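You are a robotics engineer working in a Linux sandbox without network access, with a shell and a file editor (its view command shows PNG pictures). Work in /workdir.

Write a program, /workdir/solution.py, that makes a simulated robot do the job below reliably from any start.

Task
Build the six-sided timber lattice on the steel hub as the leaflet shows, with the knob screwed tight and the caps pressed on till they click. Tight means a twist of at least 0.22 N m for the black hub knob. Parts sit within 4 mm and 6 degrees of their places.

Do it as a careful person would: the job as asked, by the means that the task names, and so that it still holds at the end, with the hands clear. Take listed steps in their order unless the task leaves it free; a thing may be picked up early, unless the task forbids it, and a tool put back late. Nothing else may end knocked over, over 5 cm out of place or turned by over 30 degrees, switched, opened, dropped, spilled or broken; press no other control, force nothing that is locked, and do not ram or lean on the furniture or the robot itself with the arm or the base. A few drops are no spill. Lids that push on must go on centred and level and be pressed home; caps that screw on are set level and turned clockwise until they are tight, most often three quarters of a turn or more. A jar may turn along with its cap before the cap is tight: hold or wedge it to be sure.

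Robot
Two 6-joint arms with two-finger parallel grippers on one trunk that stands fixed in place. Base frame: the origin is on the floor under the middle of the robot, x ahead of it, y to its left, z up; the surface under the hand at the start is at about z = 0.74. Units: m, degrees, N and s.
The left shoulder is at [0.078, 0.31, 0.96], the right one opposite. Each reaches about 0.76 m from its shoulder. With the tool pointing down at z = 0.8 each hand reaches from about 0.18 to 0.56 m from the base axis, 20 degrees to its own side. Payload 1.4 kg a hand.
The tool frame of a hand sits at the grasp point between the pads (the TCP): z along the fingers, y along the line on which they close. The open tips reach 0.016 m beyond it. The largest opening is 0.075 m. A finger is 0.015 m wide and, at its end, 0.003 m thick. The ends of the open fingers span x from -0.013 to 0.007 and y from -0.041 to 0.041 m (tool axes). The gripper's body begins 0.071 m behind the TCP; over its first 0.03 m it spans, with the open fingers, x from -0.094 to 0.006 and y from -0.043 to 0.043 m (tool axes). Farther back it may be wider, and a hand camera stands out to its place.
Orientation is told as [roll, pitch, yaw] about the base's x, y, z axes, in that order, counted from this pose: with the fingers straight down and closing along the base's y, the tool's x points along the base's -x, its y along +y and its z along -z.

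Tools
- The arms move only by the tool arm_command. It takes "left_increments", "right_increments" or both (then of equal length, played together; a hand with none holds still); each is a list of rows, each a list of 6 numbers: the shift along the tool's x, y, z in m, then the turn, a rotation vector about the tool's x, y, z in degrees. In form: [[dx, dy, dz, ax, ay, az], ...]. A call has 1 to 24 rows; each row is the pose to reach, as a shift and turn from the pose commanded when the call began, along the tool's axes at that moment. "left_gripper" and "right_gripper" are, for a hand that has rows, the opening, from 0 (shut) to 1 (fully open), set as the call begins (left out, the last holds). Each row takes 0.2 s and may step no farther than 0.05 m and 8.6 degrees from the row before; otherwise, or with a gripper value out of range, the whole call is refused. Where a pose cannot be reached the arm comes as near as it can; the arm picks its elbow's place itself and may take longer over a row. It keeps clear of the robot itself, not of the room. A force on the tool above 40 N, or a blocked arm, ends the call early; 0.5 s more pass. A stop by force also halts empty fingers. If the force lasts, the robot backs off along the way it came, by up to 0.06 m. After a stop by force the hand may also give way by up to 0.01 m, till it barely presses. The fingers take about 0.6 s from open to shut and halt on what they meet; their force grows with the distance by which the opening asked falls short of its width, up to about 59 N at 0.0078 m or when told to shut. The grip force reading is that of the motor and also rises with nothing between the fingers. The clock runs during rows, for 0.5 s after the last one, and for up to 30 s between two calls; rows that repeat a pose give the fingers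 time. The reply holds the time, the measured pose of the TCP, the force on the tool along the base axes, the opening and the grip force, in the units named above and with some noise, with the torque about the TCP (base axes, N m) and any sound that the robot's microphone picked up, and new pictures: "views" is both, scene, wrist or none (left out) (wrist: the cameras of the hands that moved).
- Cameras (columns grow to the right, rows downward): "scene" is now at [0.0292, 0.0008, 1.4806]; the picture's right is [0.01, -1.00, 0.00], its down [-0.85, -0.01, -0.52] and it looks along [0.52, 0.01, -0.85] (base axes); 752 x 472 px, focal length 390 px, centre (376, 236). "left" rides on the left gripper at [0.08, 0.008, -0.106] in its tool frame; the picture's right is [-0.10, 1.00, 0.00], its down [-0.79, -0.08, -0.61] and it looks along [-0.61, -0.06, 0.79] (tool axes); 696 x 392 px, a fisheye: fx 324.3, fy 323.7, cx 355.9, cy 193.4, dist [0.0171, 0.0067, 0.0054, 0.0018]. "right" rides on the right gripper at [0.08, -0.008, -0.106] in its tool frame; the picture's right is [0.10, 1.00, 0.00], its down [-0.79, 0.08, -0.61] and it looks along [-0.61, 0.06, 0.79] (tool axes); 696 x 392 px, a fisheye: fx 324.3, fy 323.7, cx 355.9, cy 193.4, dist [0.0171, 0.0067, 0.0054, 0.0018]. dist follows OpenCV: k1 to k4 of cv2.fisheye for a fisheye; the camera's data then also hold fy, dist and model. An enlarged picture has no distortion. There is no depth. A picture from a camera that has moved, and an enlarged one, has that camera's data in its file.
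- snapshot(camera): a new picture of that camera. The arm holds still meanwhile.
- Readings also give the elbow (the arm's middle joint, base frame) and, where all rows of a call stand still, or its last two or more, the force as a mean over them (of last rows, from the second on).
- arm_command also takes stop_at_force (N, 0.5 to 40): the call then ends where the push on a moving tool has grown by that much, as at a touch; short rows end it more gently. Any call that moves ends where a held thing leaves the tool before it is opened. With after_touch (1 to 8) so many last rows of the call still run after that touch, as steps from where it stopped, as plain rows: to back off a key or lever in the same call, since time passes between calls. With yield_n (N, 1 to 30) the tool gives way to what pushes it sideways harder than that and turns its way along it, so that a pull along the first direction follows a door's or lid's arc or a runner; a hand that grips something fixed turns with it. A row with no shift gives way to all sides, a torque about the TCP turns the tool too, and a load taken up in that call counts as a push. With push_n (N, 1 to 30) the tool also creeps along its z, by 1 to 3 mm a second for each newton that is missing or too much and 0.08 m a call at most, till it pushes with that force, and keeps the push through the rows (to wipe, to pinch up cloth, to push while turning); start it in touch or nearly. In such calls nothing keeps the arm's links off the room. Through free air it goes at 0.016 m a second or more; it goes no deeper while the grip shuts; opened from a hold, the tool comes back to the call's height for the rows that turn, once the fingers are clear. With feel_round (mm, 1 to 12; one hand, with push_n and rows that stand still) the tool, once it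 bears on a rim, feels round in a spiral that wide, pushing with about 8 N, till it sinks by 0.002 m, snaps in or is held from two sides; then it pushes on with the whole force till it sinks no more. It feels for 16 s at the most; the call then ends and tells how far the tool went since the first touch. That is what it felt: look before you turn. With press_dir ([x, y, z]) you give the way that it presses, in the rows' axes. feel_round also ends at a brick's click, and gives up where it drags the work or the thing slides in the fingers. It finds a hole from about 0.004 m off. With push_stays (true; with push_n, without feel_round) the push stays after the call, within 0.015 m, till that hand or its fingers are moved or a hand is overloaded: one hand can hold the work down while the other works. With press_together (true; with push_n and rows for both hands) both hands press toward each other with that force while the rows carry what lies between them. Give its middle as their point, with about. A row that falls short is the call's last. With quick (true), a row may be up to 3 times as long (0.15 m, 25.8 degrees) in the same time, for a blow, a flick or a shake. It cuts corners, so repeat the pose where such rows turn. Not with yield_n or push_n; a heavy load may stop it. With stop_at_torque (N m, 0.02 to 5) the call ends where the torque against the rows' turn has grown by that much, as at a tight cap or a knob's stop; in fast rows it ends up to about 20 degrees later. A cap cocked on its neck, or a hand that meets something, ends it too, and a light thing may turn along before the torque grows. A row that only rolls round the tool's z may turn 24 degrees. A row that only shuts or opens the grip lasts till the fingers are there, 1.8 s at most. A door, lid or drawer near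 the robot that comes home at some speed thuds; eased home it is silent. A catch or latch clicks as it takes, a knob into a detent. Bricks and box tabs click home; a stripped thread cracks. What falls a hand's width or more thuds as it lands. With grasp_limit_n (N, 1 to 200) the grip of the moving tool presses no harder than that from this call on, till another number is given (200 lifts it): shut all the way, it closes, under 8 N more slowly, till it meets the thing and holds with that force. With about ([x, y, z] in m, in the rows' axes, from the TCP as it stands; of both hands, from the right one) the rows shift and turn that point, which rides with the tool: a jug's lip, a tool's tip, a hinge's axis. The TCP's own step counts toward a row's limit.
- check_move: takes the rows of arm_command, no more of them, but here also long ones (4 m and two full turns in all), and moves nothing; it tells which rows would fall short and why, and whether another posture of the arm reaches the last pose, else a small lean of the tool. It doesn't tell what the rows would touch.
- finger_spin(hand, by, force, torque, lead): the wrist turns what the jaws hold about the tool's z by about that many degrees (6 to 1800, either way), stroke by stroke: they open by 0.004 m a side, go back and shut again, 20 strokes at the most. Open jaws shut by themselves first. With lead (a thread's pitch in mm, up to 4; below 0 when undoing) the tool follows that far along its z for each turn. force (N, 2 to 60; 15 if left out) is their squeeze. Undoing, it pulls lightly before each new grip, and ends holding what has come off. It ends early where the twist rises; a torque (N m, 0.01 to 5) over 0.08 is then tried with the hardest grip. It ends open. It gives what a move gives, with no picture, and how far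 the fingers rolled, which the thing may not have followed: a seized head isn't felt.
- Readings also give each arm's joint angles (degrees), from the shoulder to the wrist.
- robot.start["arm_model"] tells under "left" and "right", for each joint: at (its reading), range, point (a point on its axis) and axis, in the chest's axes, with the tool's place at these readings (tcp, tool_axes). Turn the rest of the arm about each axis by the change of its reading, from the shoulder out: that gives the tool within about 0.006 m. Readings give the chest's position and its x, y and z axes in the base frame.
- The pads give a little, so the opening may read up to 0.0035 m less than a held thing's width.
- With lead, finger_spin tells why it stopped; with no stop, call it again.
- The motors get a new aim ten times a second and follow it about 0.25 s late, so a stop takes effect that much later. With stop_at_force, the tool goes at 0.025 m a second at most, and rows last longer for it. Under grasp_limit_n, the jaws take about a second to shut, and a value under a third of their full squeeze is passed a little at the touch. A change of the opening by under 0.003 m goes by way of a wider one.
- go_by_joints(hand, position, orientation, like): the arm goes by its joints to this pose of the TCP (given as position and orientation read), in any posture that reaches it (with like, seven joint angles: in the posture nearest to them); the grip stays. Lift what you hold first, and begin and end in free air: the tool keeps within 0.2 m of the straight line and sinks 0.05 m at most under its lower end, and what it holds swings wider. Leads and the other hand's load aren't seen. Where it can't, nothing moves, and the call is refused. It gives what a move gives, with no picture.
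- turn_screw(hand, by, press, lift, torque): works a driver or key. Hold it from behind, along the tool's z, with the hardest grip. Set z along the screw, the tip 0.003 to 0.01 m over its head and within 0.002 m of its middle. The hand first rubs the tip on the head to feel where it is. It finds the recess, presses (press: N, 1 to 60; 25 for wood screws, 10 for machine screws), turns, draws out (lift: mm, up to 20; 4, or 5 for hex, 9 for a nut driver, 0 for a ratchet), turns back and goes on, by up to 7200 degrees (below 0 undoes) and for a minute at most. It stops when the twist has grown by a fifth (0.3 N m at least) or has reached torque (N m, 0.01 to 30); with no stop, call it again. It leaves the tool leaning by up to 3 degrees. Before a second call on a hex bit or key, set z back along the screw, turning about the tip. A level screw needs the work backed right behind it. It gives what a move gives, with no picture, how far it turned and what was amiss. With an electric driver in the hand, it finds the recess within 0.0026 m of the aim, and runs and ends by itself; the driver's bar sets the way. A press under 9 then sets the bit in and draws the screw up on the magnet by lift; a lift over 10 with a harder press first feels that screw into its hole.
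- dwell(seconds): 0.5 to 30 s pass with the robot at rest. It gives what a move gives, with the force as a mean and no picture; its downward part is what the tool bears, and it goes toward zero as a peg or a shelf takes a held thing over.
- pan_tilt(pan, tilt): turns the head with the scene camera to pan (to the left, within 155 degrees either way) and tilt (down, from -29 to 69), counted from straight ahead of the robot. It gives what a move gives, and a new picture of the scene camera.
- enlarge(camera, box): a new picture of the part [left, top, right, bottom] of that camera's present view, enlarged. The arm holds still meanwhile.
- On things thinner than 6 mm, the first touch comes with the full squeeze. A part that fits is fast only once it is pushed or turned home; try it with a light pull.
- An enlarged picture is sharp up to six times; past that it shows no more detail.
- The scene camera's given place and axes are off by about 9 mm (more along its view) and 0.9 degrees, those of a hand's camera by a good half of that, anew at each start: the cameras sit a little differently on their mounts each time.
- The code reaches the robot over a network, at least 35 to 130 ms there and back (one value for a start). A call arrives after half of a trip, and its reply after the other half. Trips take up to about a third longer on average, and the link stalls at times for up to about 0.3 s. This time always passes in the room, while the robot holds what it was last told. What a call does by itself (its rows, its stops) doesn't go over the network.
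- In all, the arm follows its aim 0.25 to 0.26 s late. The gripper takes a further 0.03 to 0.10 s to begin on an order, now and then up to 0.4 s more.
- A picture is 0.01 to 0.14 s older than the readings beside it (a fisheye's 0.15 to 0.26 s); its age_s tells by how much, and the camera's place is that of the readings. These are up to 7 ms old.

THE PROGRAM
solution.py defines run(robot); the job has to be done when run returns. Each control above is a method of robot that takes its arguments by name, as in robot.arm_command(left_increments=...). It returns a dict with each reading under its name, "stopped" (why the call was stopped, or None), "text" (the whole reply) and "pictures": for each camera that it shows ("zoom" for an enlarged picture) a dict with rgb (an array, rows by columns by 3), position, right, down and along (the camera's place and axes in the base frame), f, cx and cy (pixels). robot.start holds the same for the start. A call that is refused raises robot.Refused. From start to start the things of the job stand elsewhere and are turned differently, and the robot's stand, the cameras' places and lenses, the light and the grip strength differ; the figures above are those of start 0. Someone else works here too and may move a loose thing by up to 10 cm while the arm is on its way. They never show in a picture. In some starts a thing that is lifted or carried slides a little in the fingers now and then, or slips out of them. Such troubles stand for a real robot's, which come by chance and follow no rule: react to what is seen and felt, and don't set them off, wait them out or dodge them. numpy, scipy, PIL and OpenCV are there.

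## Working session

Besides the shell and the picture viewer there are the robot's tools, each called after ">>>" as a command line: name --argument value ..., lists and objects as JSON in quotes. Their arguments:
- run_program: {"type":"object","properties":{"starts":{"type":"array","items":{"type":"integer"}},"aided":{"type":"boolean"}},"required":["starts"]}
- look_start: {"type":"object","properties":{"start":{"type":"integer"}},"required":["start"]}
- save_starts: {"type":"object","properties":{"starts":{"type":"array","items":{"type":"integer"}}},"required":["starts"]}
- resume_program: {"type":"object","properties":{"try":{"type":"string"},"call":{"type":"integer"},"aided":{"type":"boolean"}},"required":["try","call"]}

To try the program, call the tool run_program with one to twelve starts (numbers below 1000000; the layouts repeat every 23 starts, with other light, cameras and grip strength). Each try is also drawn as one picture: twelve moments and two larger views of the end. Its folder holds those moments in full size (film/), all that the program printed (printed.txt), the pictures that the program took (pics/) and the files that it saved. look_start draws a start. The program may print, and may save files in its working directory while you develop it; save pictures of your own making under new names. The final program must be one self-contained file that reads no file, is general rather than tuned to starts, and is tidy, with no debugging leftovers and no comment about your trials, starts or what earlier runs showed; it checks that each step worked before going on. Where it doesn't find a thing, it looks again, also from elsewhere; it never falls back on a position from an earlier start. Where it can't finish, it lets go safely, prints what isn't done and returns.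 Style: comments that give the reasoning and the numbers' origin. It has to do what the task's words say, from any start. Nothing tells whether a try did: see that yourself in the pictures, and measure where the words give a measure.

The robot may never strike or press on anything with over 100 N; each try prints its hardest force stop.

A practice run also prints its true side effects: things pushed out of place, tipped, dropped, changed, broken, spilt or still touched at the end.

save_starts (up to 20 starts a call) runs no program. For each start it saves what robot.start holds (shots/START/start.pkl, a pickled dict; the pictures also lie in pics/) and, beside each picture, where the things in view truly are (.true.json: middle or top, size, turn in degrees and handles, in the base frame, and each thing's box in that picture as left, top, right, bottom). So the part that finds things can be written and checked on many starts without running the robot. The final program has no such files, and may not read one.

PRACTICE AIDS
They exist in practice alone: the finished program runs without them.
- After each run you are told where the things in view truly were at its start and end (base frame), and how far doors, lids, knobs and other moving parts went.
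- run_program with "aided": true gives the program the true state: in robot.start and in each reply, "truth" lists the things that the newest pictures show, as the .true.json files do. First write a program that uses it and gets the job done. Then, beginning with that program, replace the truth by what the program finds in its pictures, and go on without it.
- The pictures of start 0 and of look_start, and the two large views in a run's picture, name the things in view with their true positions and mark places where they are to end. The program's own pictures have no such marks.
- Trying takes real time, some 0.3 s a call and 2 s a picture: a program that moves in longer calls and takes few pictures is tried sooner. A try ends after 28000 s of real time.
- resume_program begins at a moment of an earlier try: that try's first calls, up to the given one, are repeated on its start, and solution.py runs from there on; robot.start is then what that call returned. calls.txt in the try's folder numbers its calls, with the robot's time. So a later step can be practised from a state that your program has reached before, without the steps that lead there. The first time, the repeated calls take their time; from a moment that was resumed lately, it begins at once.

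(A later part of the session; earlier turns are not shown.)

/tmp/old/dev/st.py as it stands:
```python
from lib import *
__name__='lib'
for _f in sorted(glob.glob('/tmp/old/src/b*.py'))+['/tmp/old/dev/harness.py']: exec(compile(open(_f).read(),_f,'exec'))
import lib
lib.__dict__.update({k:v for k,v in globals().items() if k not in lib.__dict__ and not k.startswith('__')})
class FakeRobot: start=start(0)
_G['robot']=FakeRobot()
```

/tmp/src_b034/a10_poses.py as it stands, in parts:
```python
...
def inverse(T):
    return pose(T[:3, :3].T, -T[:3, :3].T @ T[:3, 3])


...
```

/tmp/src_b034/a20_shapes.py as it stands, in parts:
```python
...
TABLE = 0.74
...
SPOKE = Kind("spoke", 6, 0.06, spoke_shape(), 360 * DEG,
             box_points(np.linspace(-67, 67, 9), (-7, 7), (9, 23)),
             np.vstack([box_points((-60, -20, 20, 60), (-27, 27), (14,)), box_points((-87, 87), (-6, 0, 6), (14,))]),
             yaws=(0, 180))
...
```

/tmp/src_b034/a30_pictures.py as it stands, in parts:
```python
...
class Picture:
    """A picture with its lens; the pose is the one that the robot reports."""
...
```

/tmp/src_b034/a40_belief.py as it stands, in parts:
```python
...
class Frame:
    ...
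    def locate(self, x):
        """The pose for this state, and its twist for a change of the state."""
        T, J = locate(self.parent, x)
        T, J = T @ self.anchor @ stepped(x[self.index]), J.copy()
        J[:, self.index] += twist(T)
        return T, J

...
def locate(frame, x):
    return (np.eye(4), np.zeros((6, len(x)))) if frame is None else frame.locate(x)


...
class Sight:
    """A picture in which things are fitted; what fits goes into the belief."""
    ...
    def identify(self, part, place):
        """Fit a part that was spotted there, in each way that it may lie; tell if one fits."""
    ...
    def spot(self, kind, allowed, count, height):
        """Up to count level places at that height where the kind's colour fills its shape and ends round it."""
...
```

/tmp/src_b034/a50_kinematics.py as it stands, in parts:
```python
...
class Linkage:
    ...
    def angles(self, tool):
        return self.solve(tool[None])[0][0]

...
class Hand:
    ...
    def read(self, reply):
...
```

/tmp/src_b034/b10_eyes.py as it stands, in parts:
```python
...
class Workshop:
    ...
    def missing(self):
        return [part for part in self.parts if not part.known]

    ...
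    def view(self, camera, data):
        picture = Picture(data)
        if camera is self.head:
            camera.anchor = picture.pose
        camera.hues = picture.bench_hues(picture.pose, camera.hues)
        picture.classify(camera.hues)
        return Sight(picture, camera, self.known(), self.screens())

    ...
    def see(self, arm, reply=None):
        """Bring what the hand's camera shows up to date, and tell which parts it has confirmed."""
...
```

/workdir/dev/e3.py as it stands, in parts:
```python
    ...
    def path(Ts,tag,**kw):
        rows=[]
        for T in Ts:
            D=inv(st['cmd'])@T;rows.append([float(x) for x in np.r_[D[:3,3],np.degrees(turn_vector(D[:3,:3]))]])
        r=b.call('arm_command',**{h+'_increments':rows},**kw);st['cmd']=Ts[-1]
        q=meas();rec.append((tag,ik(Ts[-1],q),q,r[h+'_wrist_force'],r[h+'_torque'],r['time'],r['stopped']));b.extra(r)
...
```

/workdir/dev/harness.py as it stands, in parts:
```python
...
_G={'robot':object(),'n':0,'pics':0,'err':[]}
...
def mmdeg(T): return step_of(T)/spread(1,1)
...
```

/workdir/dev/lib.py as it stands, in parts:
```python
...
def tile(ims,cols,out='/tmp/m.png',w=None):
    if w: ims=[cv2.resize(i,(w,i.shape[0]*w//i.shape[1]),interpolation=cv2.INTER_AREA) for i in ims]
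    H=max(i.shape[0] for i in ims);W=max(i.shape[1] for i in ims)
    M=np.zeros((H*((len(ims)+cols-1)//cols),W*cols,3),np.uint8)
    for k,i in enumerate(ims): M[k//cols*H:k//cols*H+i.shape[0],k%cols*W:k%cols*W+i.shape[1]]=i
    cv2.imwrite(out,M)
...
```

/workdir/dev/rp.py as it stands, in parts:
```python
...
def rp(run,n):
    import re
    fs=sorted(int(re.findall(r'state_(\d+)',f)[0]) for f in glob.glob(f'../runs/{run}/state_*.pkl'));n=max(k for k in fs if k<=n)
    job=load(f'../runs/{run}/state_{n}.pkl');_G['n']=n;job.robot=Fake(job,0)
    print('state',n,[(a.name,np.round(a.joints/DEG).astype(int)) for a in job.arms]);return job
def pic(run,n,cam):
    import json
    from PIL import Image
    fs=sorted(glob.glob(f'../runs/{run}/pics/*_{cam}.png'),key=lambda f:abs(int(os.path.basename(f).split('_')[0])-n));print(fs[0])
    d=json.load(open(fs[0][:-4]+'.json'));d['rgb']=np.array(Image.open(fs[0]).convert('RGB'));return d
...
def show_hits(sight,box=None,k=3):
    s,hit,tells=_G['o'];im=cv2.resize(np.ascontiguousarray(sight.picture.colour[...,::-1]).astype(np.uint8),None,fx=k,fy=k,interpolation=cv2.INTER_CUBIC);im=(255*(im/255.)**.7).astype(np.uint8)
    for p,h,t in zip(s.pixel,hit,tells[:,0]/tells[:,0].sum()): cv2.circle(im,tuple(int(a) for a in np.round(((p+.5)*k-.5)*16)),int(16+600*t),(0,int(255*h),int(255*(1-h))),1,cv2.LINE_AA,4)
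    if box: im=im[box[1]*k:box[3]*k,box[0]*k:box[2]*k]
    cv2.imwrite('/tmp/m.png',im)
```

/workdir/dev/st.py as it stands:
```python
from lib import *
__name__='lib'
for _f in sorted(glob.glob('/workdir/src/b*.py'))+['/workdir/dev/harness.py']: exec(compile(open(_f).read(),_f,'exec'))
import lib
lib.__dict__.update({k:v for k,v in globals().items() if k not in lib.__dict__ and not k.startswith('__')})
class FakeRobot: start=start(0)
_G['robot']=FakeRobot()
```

```bash
cd /workdir; sed -n 1,195p src/a30_pictures.py; ls runs/034_start69/pics | grep png | sed -n '1,24p' | tr '\n' ' '; ls runs/034_start69/pics | grep png | grep -n '' | sed -n '100,135p' | tr '\n' ' '
```

```text
# ----------------------------------------------------------------------------
# Pictures
# ----------------------------------------------------------------------------

class Picture:
    """A picture with its lens; the pose is the one that the robot reports."""

    def __init__(self, data):
        self.height, self.width = data["rgb"].shape[:2]
        self.focal = np.array([data["f"], data.get("fy", data["f"])])
        self.dist = np.array(data["dist"]) if data.get("model") == "fisheye" else None
        # The centre is told from the picture's corner, and pixels are indexed by their middles.
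        self.centre = np.array([data["cx"], data["cy"]]) - 0.5
        u, _, vt = np.linalg.svd(np.c_[data["right"], data["down"], data["along"]])
        self.pose = pose(u @ vt, data["position"])
        self.colour = cv2.GaussianBlur(data["rgb"].astype(np.float32), (0, 0), 0.8)
        # Ratios of the channels hardly change with shade, and a colour cast only shifts them.
        red, green, blue = cv2.split(np.log(self.colour + 6))
        self.hues = np.dstack([red - blue, green - (red + blue) / 2, (red + green + blue) / 3])
        self.tones = {}
        self.margin = 3   # pixels along the border that aren't used

    def bend(self, angle):
        return angle * (1 + sum(k * angle ** (2 * i + 2) for i, k in enumerate(self.dist)))

    def project(self, points):
        """Pixels of points given in the camera's frame."""
        if self.dist is None:
            plane = points[..., :2] / np.maximum(points[..., 2:], 1e-3)
        else:
            off = np.maximum(norm(points[..., :2])[..., None], 1e-9)
            plane = points[..., :2] / off * self.bend(np.arctan2(off, points[..., 2:]))
        return plane * self.focal + self.centre

    def ground(self, camera, pixels, height=TABLE):
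        """Where these pixels' rays meet a level plane (very far off, if they don't)."""
        plane = (np.asarray(pixels, float) - self.centre) / self.focal
        depth = np.ones_like(plane[..., :1])
        if self.dist is not None:
            bent = np.maximum(norm(plane)[..., None], 1e-9)
            angle = bent.copy()
            for _ in range(8):
                angle -= 0.9 * (self.bend(angle) - bent)
            plane, depth = plane / bent * np.sin(angle), np.cos(angle)
        rays = np.concatenate([plane, depth], -1) @ camera[:3, :3].T
        return camera[:3, 3] + rays * (height - camera[2, 3]) / np.minimum(rays[..., 2:], -1e-3)

    def inside(self, pixels, margin=None):
        margin = self.margin if margin is None else margin
        good = ((pixels >= margin) & (pixels < np.array([self.width, self.height]) - margin)).all(-1)
        if self.dist is not None:   # the fisheye's corners may be black from 1.1 focal lengths
            good &= norm((pixels - self.centre) / self.focal) < 1.06
        return good

    def sample(self, image, pixels):
        """The image at a 2-dimensional array of pixels."""
        pixels = np.asarray(pixels, np.float32)
        return np.concatenate([cv2.remap(image, rows, None, cv2.INTER_LINEAR, borderMode=cv2.BORDER_REPLICATE)
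                               for rows in np.array_split(pixels, 1 + len(pixels) // 30000)])

    def bench_hues(self, camera, known):
        """The bench's colour: that of the bluest of what lies at its height in front of the robot."""
        hues = self.hues[2::5, 2::5].reshape(-1, 3)
        if known is None:
            rows, columns = grid(np.arange(2, self.height, 5), np.arange(2, self.width, 5))
            x, y, _ = self.ground(camera, np.c_[columns, rows]).T
            hues = hues[(x > 0.3) & (x < 0.8) & (abs(y) < 0.36)]
            return np.median(hues[hues[:, 0] < np.percentile(hues[:, 0], 10) + 0.1], axis=0)
        alike = (abs(hues[:, :2] - known[:2]) < (0.08, 0.05)).all(1)
        return np.r_[known[:2], np.median(hues[alike, 2])] if alike.mean() > 0.03 else known

    def classify(self, bench):
        """Maps, 0 to 1, of where each kind's colour is. Against the blue bench, the first hue
        is 0.2 for all that is grey or black, 0.7 to 0.8 for wood and 1.4 for the caps; the
        second is 0.07 for the laths, -0.05 for the spokes and 0.15 for the green bench next door."""
        warm, green, light = cv2.split((self.hues - bench).astype(np.float32))
        orange = ramp(warm, 0.92, 1.2)
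        wood = ramp(warm, 0.3, 0.55) * (1 - orange)
        pale = wood * ramp(green, -0.02, 0.04)
        grey = ramp(warm, 0.06, 0.15) * ramp(warm, 0.42, 0.28)
        black = grey * ramp(light, -0.1, -0.45)
        self.tones = {"bench": ramp(warm, 0.12, 0.07) * ramp(green, 0.09, 0.05), "hub": grey, "knob": black,
                      "finger": grey * ramp(light, 0.1, -0.2), "spoke": wood - pale, "lath": pale, "cap": orange}

    def tone(self, kind, blur):
        key = kind.name, round(blur * 2)
        if key not in self.tones:
            self.tones[key] = cv2.GaussianBlur(self.tones[kind.name], (0, 0), max(key[1] / 2, 0.5))
        return self.tones[key]


class Outline:
    """The visible edge points of one thing in one picture."""

    def __init__(self, picture, camera, kind, place, others=(), limit=300):
        self.picture, self.kind = picture, kind
        to_camera = inverse(camera) @ place
        eye = inverse(to_camera)[:3, 3]
        point, tangent, outward, weight, good = kind.shape.edges(eye)
        index = np.flatnonzero(good)
        index = index[~kind.shape.hides(eye, point[index], -0.3 * MM)]
        whole = len(index)
        seen = apply(to_camera, point)
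        index = index[(seen[index, 2] > 0.02) & picture.inside(picture.project(seen[index]))]
        for other, where in others if len(index) else ():
            to_other = inverse(where) @ place
            index = index[~other.hides(apply(to_other, eye), apply(to_other, point[index]), 0.7 * MM)]
        self.share = len(index) / max(whole, 1)
        pixel = picture.project(seen[index])
        along = picture.project(apply(to_camera, point[index] + MM * tangent[index])) - pixel
        scale = picture.focal[0] * MM / norm(seen[index])
        # An edge that points at the camera has no direction in the picture, and samples
        # that lie within 2.5 pixels of each other tell the same.
        keep = np.flatnonzero(norm(along) > 0.25 * scale)
        keep = keep[np.sort(np.unique(np.round(pixel[keep] / 2.5) @ (1, 4096), return_index=True)[1])]
        if len(keep) > limit:
            keep = keep[np.linspace(0, len(keep) - 1, limit).astype(int)]
        self.point, self.weight, self.pixel = point[index[keep]], weight[index[keep]], pixel[keep]
        self.fine = kind.shape.fine[index[keep]]
        self.scale = picture.focal[0] * MM / norm(apply(to_camera, kind.shape.middle))   # pixels a mm
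        normal = unit(along[keep]) @ np.array([[0.0, 1.0], [-1.0, 0.0]])
        out = picture.project(apply(to_camera, self.point + MM * outward[index[keep]])) - self.pixel
        out = (out * normal).sum(1)
        self.normal = normal * np.where(out < 0, -1, 1)[:, None]
        self.rim = np.abs(out) > 1e-6
        self.follow(camera, place)

    def __len__(self):
        return len(self.point)

    def follow(self, camera, place):
        """Project the points anew, with their pixels' change for a twist of the thing."""
        points = apply(place, self.point)
        seen = apply(inverse(camera), points)
        self.pixel = self.picture.project(seen)
        moved = self.picture.project(seen[:, None] + 1e-5 * camera[:3, :3])
        rate = np.swapaxes(moved - self.pixel[:, None], 1, 2) / 1e-5
        self.flow = np.concatenate([rate, np.cross(points[:, None], rate)], 2)
        self.across = (self.flow * self.normal[..., None]).sum(1)

    def contrast(self, reach):
        """Across each point, -reach to reach pixels: how steep the picture is, and how much
        (0 to 1) that looks like this edge."""
        steps = np.arange(-reach - 2, reach + 3)
        along = self.normal @ np.array([[0.0, 1.0], [-1.0, 0.0]])
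        line = self.pixel[:, None] + steps[:, None] * self.normal[:, None]
        colour = sum(self.picture.sample(self.picture.colour, line + k * along[:, None]) for k in (-1.2, 0, 1.2)) / 3
        grey, warmth = colour.mean(2), colour[..., 0] - colour[..., 2]
        steep = np.hypot(grey[:, 3:-1] - grey[:, 1:-3], 0.7 * (warmth[:, 3:-1] - warmth[:, 1:-3]))
        # At the rim the thing's colour ends; a shadow's edge or a neighbour's doesn't do that.
        tone = self.picture.sample(self.picture.tone(self.kind, 0.5), line)
        ends = np.where(self.rim[:, None], np.clip(0.7 + 2 * (tone[:, :-4] - tone[:, 4:]), 0.1, 2.5), 1)
        strength = ends * steep / (0.08 * grey[:, 2:-2] + 2.5)
        return steep, strength / (1 + strength)

    def match(self, reach):
        """Find for each point the edge that it most likely is, to a fraction of a pixel."""
        steep, likeness = self.contrast(reach + 1)
        before, here, after = steep[:, :-2], steep[:, 1:-1], steep[:, 2:]
        steps = np.arange(-reach, reach + 1)
        likeness = likeness[:, 1:-1] * ((here >= before) & (here > after))
        best = (likeness * np.exp(-0.8 * (steps / reach) ** 2)).argmax(1)
        pick = np.arange(len(self)), best
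        curve = np.minimum(before[pick] - 2 * here[pick] + after[pick], -1e-6)
        offset = steps[best] + np.clip(0.5 * (before[pick] - after[pick]) / curve, -0.5, 0.5)
        self.target = self.pixel + offset[:, None] * self.normal
        self.trust = ramp(likeness[pick], 0.2, 0.6)

    def misfit(self):
        return ((self.pixel - self.target) * self.normal).sum(1)

    def evidence(self, tolerance):
        """Normal equations for a twist of the thing; far-off points are taken for strays."""
        misfit = self.misfit()
        weight = self.weight * self.trust / (1 + (misfit / tolerance) ** 2) ** 2
        # A point is good to half a pixel, but more than some 100 only repeat each other's errors.
        weight *= 4 / (1 + weight.sum() / 100)
        # Blur and shade shift the whole rim in or out, by some 0.4 pixels: solve for that, too.
        rates = np.c_[self.across, self.rim]
        H, g = rates.T @ (rates * weight[:, None]), rates.T @ (weight * misfit)
        H[6, 6] += 1 / 0.4 ** 2
        return H[:6, :6] - np.outer(H[:6, 6], H[6, :6]) / H[6, 6], g[:6] - H[:6, 6] * g[6] / H[6, 6]

    def judge(self, place):
        """Quality is the share of the points that lie on edges. Those that tell the place along
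        the thing and those that tell it across count apart: a bar's long sides alone prove little.
        Detail counts the points on pins and holes that do, which tell a thing's ends apart."""
        hit = ramp(self.trust, 0, 0.5) * ramp(np.abs(self.misfit()) / max(1, 0.35 * self.scale), 1.6, 0.8)
        tells = self.weight[:, None] * unit(self.across[:, :3] @ place[:3, :3])[:, :2] ** 2
        # Where one way is hardly seen, it is judged by all of the points.
        tells += 0.02 * tells.sum(1, keepdims=True)
        self.quality = (hit @ tells / tells.sum(0)).min()
        self.detail = (hit[self.fine].sum() + 2) / (self.fine.sum() + 4)

000_left.png 000_right.png 000_scene.png 005_scene.png 006_zoom.png 007_zoom.png 008_zoom.png 009_zoom.png 010_zoom.png 011_zoom.png 012_zoom.png 013_zoom.png 014_zoom.png 016_zoom.png 017_zoom.png 018_zoom.png 019_zoom.png 020_zoom.png 021_zoom.png 022_zoom.png 023_zoom.png 024_zoom.png 025_zoom.png 026_zoom.png 100:257_left.png 101:258_zoom.png 102:259_left.png 103:260_zoom.png 104:262_left.png 105:263_zoom.png 106:268_right.png 107:269_right.png 108:274_right.png 109:282_left.png 110:283_left.png 111:289_left.png 112:297_left.png 113:305_scene.png 114:306_zoom.png 115:307_zoom.png 116:309_left.png 117:310_zoom.png 118:312_left.png 119:313_left.png 120:319_left.png 121:326_left.png 122:327_left.png 123:332_left.png 124:334_left.png 125:340_left.png 126:345_left.png 127:348_scene.png 128:349_zoom.png 129:350_right.png 130:351_right.png 131:356_right.png 132:361_right.png 133:362_right.png 134:368_right.png 135:370_right.png 
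```

```bash
cd /workdir/dev; ls ../runs/034_start69/pics | grep png | sed -n '86,104p' | tr '\n' ' '; cat > /tmp/t1.py <<'E'
exec(open('rp.py').read())
run='034_start69'
job=rp(run,206)
import glob
fs=sorted(glob.glob(f'../runs/{run}/pics/*_scene.png'));print([os.path.basename(f) for f in fs][:6])
d=pic(run,251,'scene');wide=job.view(job.head,d)
pl=wide.spot(SPOKE,job.bench.in_view,3,TABLE);print([mmdeg(p) for p in pl])
n=int(os.path.basename(sorted(fs,key=lambda f:abs(int(os.path.basename(f)[:3])-251))[0])[:3])
z=job.view(job.head,pic(run,n+2,'zoom'))
_G['j']=1;_G['n']=0
part=job.missing()[0];print(part.strayed,part.kind.name)
_b=Sight.borne
def borne(s,p,x):
    r=_b(s,p,x);print('borne',r,mmdeg(p.locate(x)[0]));return r
Sight.borne=borne
_t=Sight.trial
def trial(s,th):
    print('from',mmdeg(th[0].pose));r=_t(s,th);print('to',mmdeg(th[0].locate(r[0])[0]));return r
Sight.trial=trial
print(z.identify(part,pl[0]))
show_hits(z,k=2)
E
OMP_NUM_THREADS=1 python3 /tmp/t1.py
```

```text
222_left.png 227_left.png 229_left.png 234_left.png 236_left.png 241_left.png 246_left.png 249_scene.png 250_zoom.png 251_zoom.png 253_left.png 254_zoom.png 255_left.png 256_zoom.png 257_left.png 258_zoom.png 259_left.png 260_zoom.png 262_left.png Traceback (most recent call last):
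  File "/tmp/t1.py", line 1, in <module>
    exec(open('rp.py').read())
    ~~~~^^^^^^^^^^^^^^^^^^^^^^
  File "<string>", line 3, in <module>
  File "<string>", line 1, in <module>
ModuleNotFoundError: No module named 'st'
```

```bash
cd /workdir/dev; PYTHONPATH=$PYTHONPATH:. OMP_NUM_THREADS=1 python3 /tmp/t1.py
```

```text
state 206 [('left', array([36, 50, 66, 40, 88, -5])), ('right', array([-75,  13,  85,  82,  94, -15]))]
['000_scene.png', '005_scene.png', '249_scene.png', '305_scene.png', '348_scene.png', '546_scene.png']
../runs/034_start69/pics/249_scene.png
[array([818.3, 223.8, 740.0,   0.0,   0.0,  34.3])]
../runs/034_start69/pics/251_zoom.png
False spoke
from [818.3 223.8 740.0   0.0   0.0  34.3]
   judge spoke 276 q [29.0 70.0] detail 0.14 share 1.00 scale 2.1
to [818.3 223.8 740.0   0.0   0.0  34.3]
from [ 818.3  223.8  740.0   -0.0   -0.0 -145.7]
   judge spoke 279 q [45.0 89.0] detail 0.56 share 1.00 scale 2.1
to [ 818.3  223.8  740.0   -0.0   -0.0 -145.7]
False
```

View /tmp/m.png

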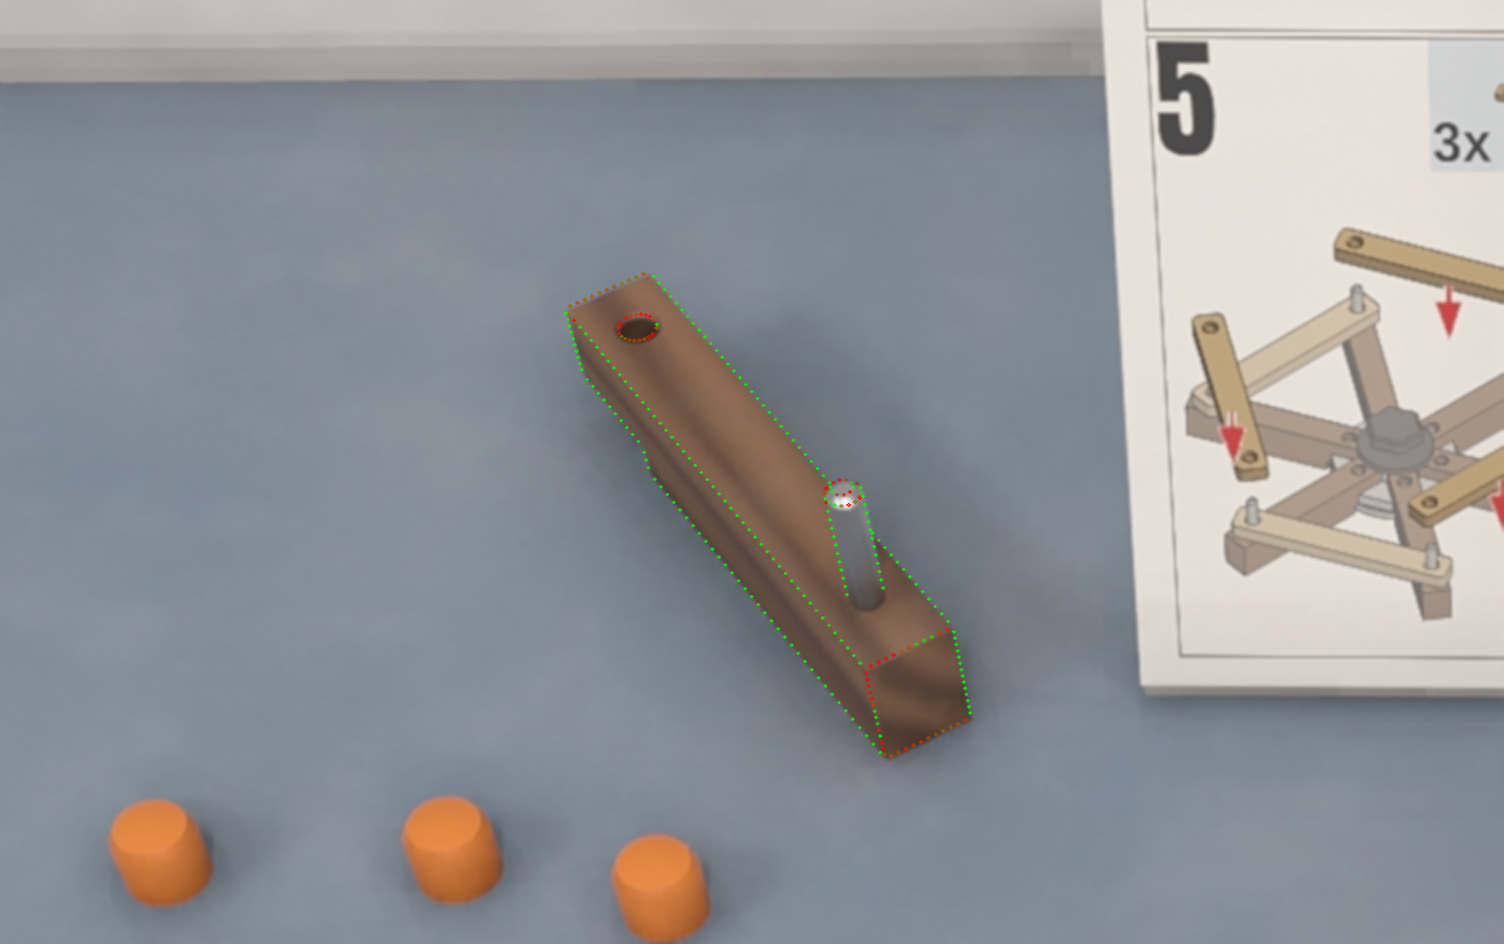

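```bash
cd /workdir/dev; grep -n 'GOOD =' ../src/*.py; cat > /tmp/t2.py <<'E'
exec(open('rp.py').read())
import json
run='034_start69'
ims=[]
def setarm(job,arm,d):
    # put the arm's reading where the picture's camera is
    P=Picture(d).pose;arm.reading=P@inverse(arm.camera.anchor);arm.joints=arm.linkage.angles(arm.reading)
for n in (253,255,257,259,262):
    job=rp(run,206);arm=job.arms[0];d=pic(run,n,'left');setarm(job,arm,d)
    _G['j']=0;_G['n']=0
    job.see(arm,dict(pictures={'left':d}))
    pl=job.sight.spot(SPOKE,job.bench.in_view,3,TABLE);print([mmdeg(p) for p in pl])
    z=job.view(arm.camera,pic(run,n+1,'zoom'));_G['j']=1
    part=job.missing()[0]
    print(n,z.identify(part,pl[0]));show_hits(z,k=1);ims.append(cv2.imread('/tmp/m.png'))
tile(ims,3)
E
sed -n 1,50p ../src/a50_kinematics.py | grep -n 'def \|class' ; grep -n 'class Hand' -A62 ../src/a50_kinematics.py; PYTHONPATH=$PYTHONPATH:. OMP_NUM_THREADS=1 python3 /tmp/t2.py 2>&1 | grep -v '^state\|^\.\./'
```

```text
../src/a40_belief.py:132:    GOOD = 0.5   # true fits have 0.6 to 0.95 of their points on edges, false ones under 0.4
6:class Linkage:
9:    def __init__(self, start, hand):
30:    def forward(self, joints):
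42:    def solve(self, tools, errors=np.zeros(6)):
82:class Hand:
83-    """Where a hand truly is. The readings come from the motors; the truth differs by joint offsets,
84-    gear ratios, bending under weight, the place of the arm's foot, and a small rest that is the
85-    same for postures that are near each other. The filter learns all that from the pictures."""
86-
87-    REST = spread(0.7, 0.1)
88-    TYPICAL = np.array([0, 30, 85, 50, 90, 0]) * DEG
89-
90-    def __init__(self, belief, start, name):
91-        self.belief, self.name = belief, name
92-        self.side = 1 if name == "left" else -1
93-        self.linkage = Linkage(start, name)
94-        self.offsets = belief.add(np.array([1, 1.2, 1.2, 3, 3, 3]) * DEG)
95-        self.ratios = belief.add(np.full(6, 0.008))
96-        self.bending = belief.add(np.array([0, 0.2, 0.25, 0.7, 0.7, 0]) * DEG)   # for each N m
97-        self.foot = belief.add(spread(12, 0.7))
98-        self.rest = belief.add(self.REST)
99-        self.load, self.joints = 0.0, None
100-        self.fingers = [Frame(belief, np.eye(4), self) for _ in FINGERS]
101-        for finger, kind in zip(self.fingers, FINGERS):
102-            finger.kind = kind
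103-        self.read(start)
104-        self.camera = Camera(name, belief, inverse(self.reading) @ Picture(start["pictures"][name]).pose, self, spread(4, 0.4))
105-
106-    def read(self, reply):
107-        joints = np.radians(reply[self.name + "_joint angles"])[self.linkage.used]
108-        if self.joints is not None:
109-            self.belief.fade(self.rest, self.REST, np.exp(-norm(joints - self.joints) / 0.6))
110-        self.joints = joints
111-        rotation = Rotation.from_euler("xyz", reply[self.name + "_orientation"], degrees=True).as_matrix()
112-        self.reading = pose(rotation @ FINGERS_DOWN, reply[self.name + "_position"])
113-        self.opening = reply[self.name + "_opening"]
114-        self.force = np.array(reply.get(self.name + "_mean force", reply[self.name + "_wrist_force"]))
115-        self.torque = np.array(reply[self.name + "_torque"])
116-        for finger, way in zip(self.fingers, (-0.5, 0.5)):
117-            finger.anchor = shift(y=way * self.opening)
118-        self.located = None
119-
120-    def model(self, joints, reading, x):
121-        """The true pose that goes with a reading, and its twist for a change of the state."""
122-        linkage = self.linkage
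123-        sweep, torques = joints - self.TYPICAL, linkage.weight(joints, self.load)
124-        T, jacobian, _ = linkage.forward(joints + x[self.offsets] + x[self.ratios] * sweep + x[self.bending] * torques)
125-        jacobian[:3] += np.cross(T[:3, 3], jacobian[3:].T).T
126-        foot = shift(*linkage.base)
127-        T = foot @ stepped(x[self.foot]) @ inverse(foot) @ T @ inverse(linkage.forward(joints)[0]) @ reading
128-        J = np.zeros((6, len(x)))
129-        J[:, self.offsets], J[:, self.ratios], J[:, self.bending] = jacobian, jacobian * sweep, jacobian * torques
130-        J[:, self.foot], J[:, self.rest] = twist(foot), twist(T)
131-        return T @ stepped(x[self.rest]), J
132-
133-    def locate(self, x):
134-        if self.located is None or not np.array_equal(x, self.located[0]):
135-            self.located = x.copy(), self.model(self.joints, self.reading, x)
136-        return self.located[1]
137-
138-    @property
139-    def pose(self):
140-        return self.locate(self.belief.x)[0]
141-
142-    def reach(self, tools):
143-        """Linkage.solve for true poses, with the errors of a typical posture."""
144-        x, linkage = self.belief.x, self.linkage
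Traceback (most recent call last):
  File "/tmp/t2.py", line 12, in <module>
    pl=job.sight.spot(SPOKE,job.bench.in_view,3,TABLE);print([mmdeg(p) for p in pl])
       ^^^^^^^^^^^^^^
AttributeError: 'S0' object has no attribute 'spot'
```

View /tmp/m.png

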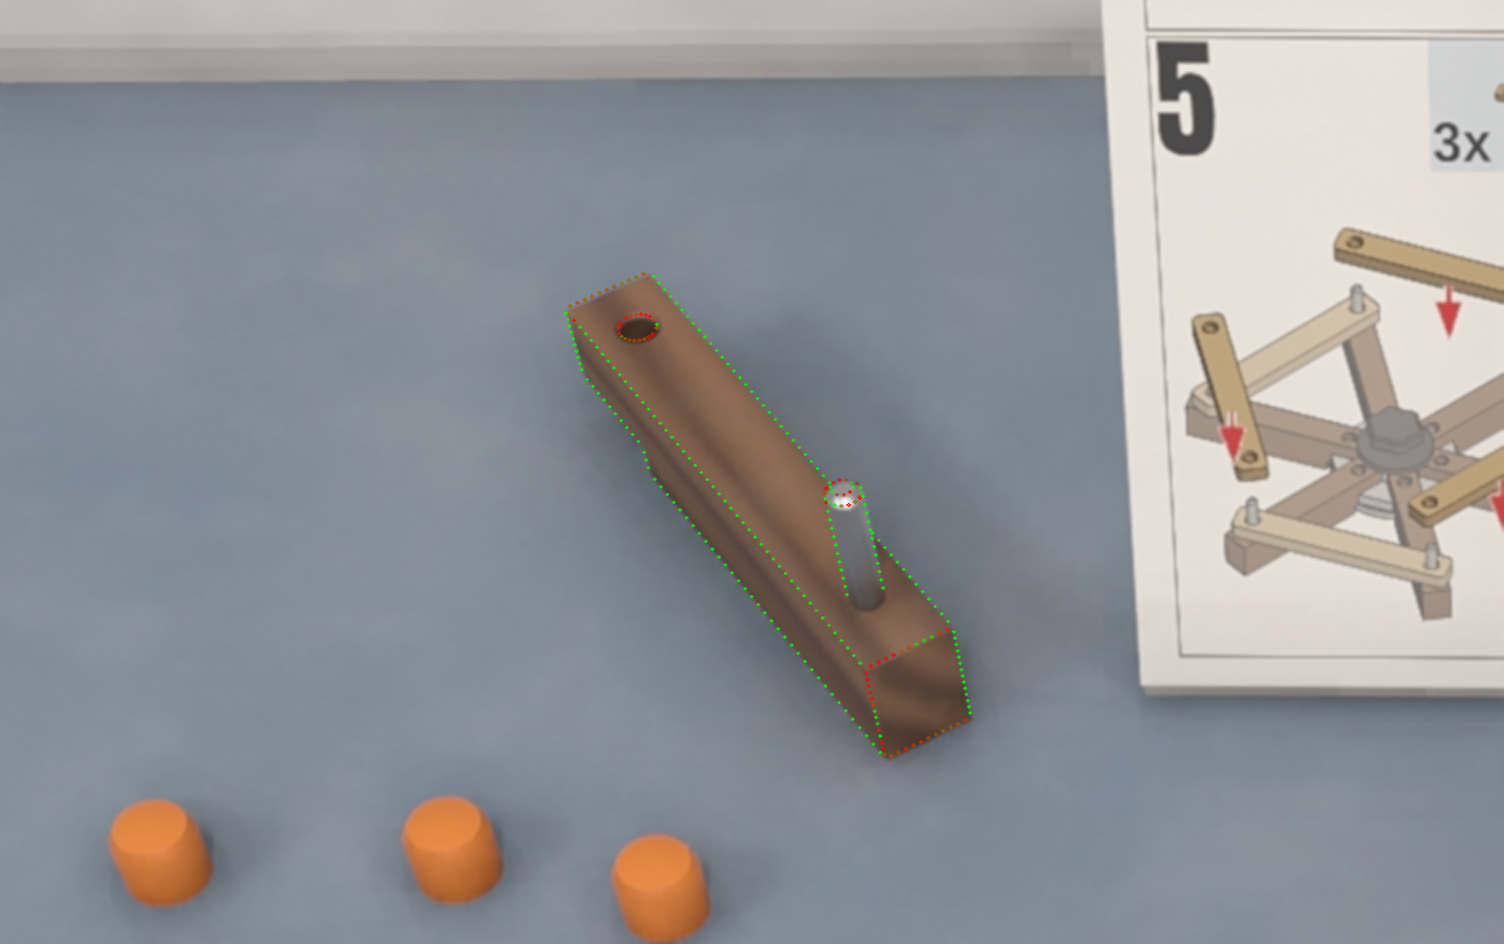

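```bash
cd /workdir/dev; sed -i "s/job.see(arm,dict(pictures={'left':d}))/st._see(job,arm,dict(pictures={'left':d}))/" /tmp/t2.py; PYTHONPATH=$PYTHONPATH:. OMP_NUM_THREADS=1 python3 /tmp/t2.py 2>&1 | grep -v '^state\|^\.\./'
```

```text
[]
Traceback (most recent call last):
  File "/tmp/t2.py", line 15, in <module>
    print(n,z.identify(part,pl[0]));show_hits(z,k=1);ims.append(cv2.imread('/tmp/m.png'))
                            ~~^^^
IndexError: list index out of range
```

```bash
cd /workdir/dev; sed -i "s/arm.joints=arm.linkage.angles(arm.reading)/arm.joints=arm.linkage.angles(arm.reading);arm.located=None;arm.fingers[0].anchor=shift(y=-.0375);arm.fingers[1].anchor=shift(y=.0375)/" /tmp/t2.py; PYTHONPATH=$PYTHONPATH:. OMP_NUM_THREADS=1 python3 /tmp/t2.py 2>&1 | grep -v '^state\|^\.\./'
```

```text
[array([859.6, 259.4, 740.0,   0.0,   0.0,  13.9])]
   judge spoke 136 q [10.0 15.0] detail 0.14 share 0.67 scale 2.0
   judge spoke 138 q [16.0 13.0] detail 0.23 share 0.65 scale 2.0
253 False
[array([820.7, 224.7, 740.0,   0.0,   0.0,  35.9])]
   judge spoke 273 q [41.0 28.0] detail 0.10 share 1.00 scale 2.5
   judge spoke 276 q [69.0 40.0] detail 0.47 share 1.00 scale 2.5
255 False
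[array([807.8, 216.5, 740.0,   0.0,   0.0,  30.8])]
   judge spoke 270 q [27.0 19.0] detail 0.15 share 1.00 scale 1.5
   judge spoke 277 q [30.0 20.0] detail 0.26 share 1.00 scale 1.5
257 False
[array([811.6, 230.9, 740.0,   0.0,   0.0,  29.8])]
   judge spoke 276 q [42.0 44.0] detail 0.09 share 1.00 scale 3.2
   judge spoke 281 q [45.0 80.0] detail 0.43 share 1.00 scale 3.2
259 False
[array([819.0, 224.0, 740.0,   0.0,   0.0,  37.2])]
   judge spoke 277 q [45.0 59.0] detail 0.10 share 1.00 scale 2.3
   judge spoke 280 q [68.0 79.0] detail 0.54 share 1.00 scale 2.3
262 True
```

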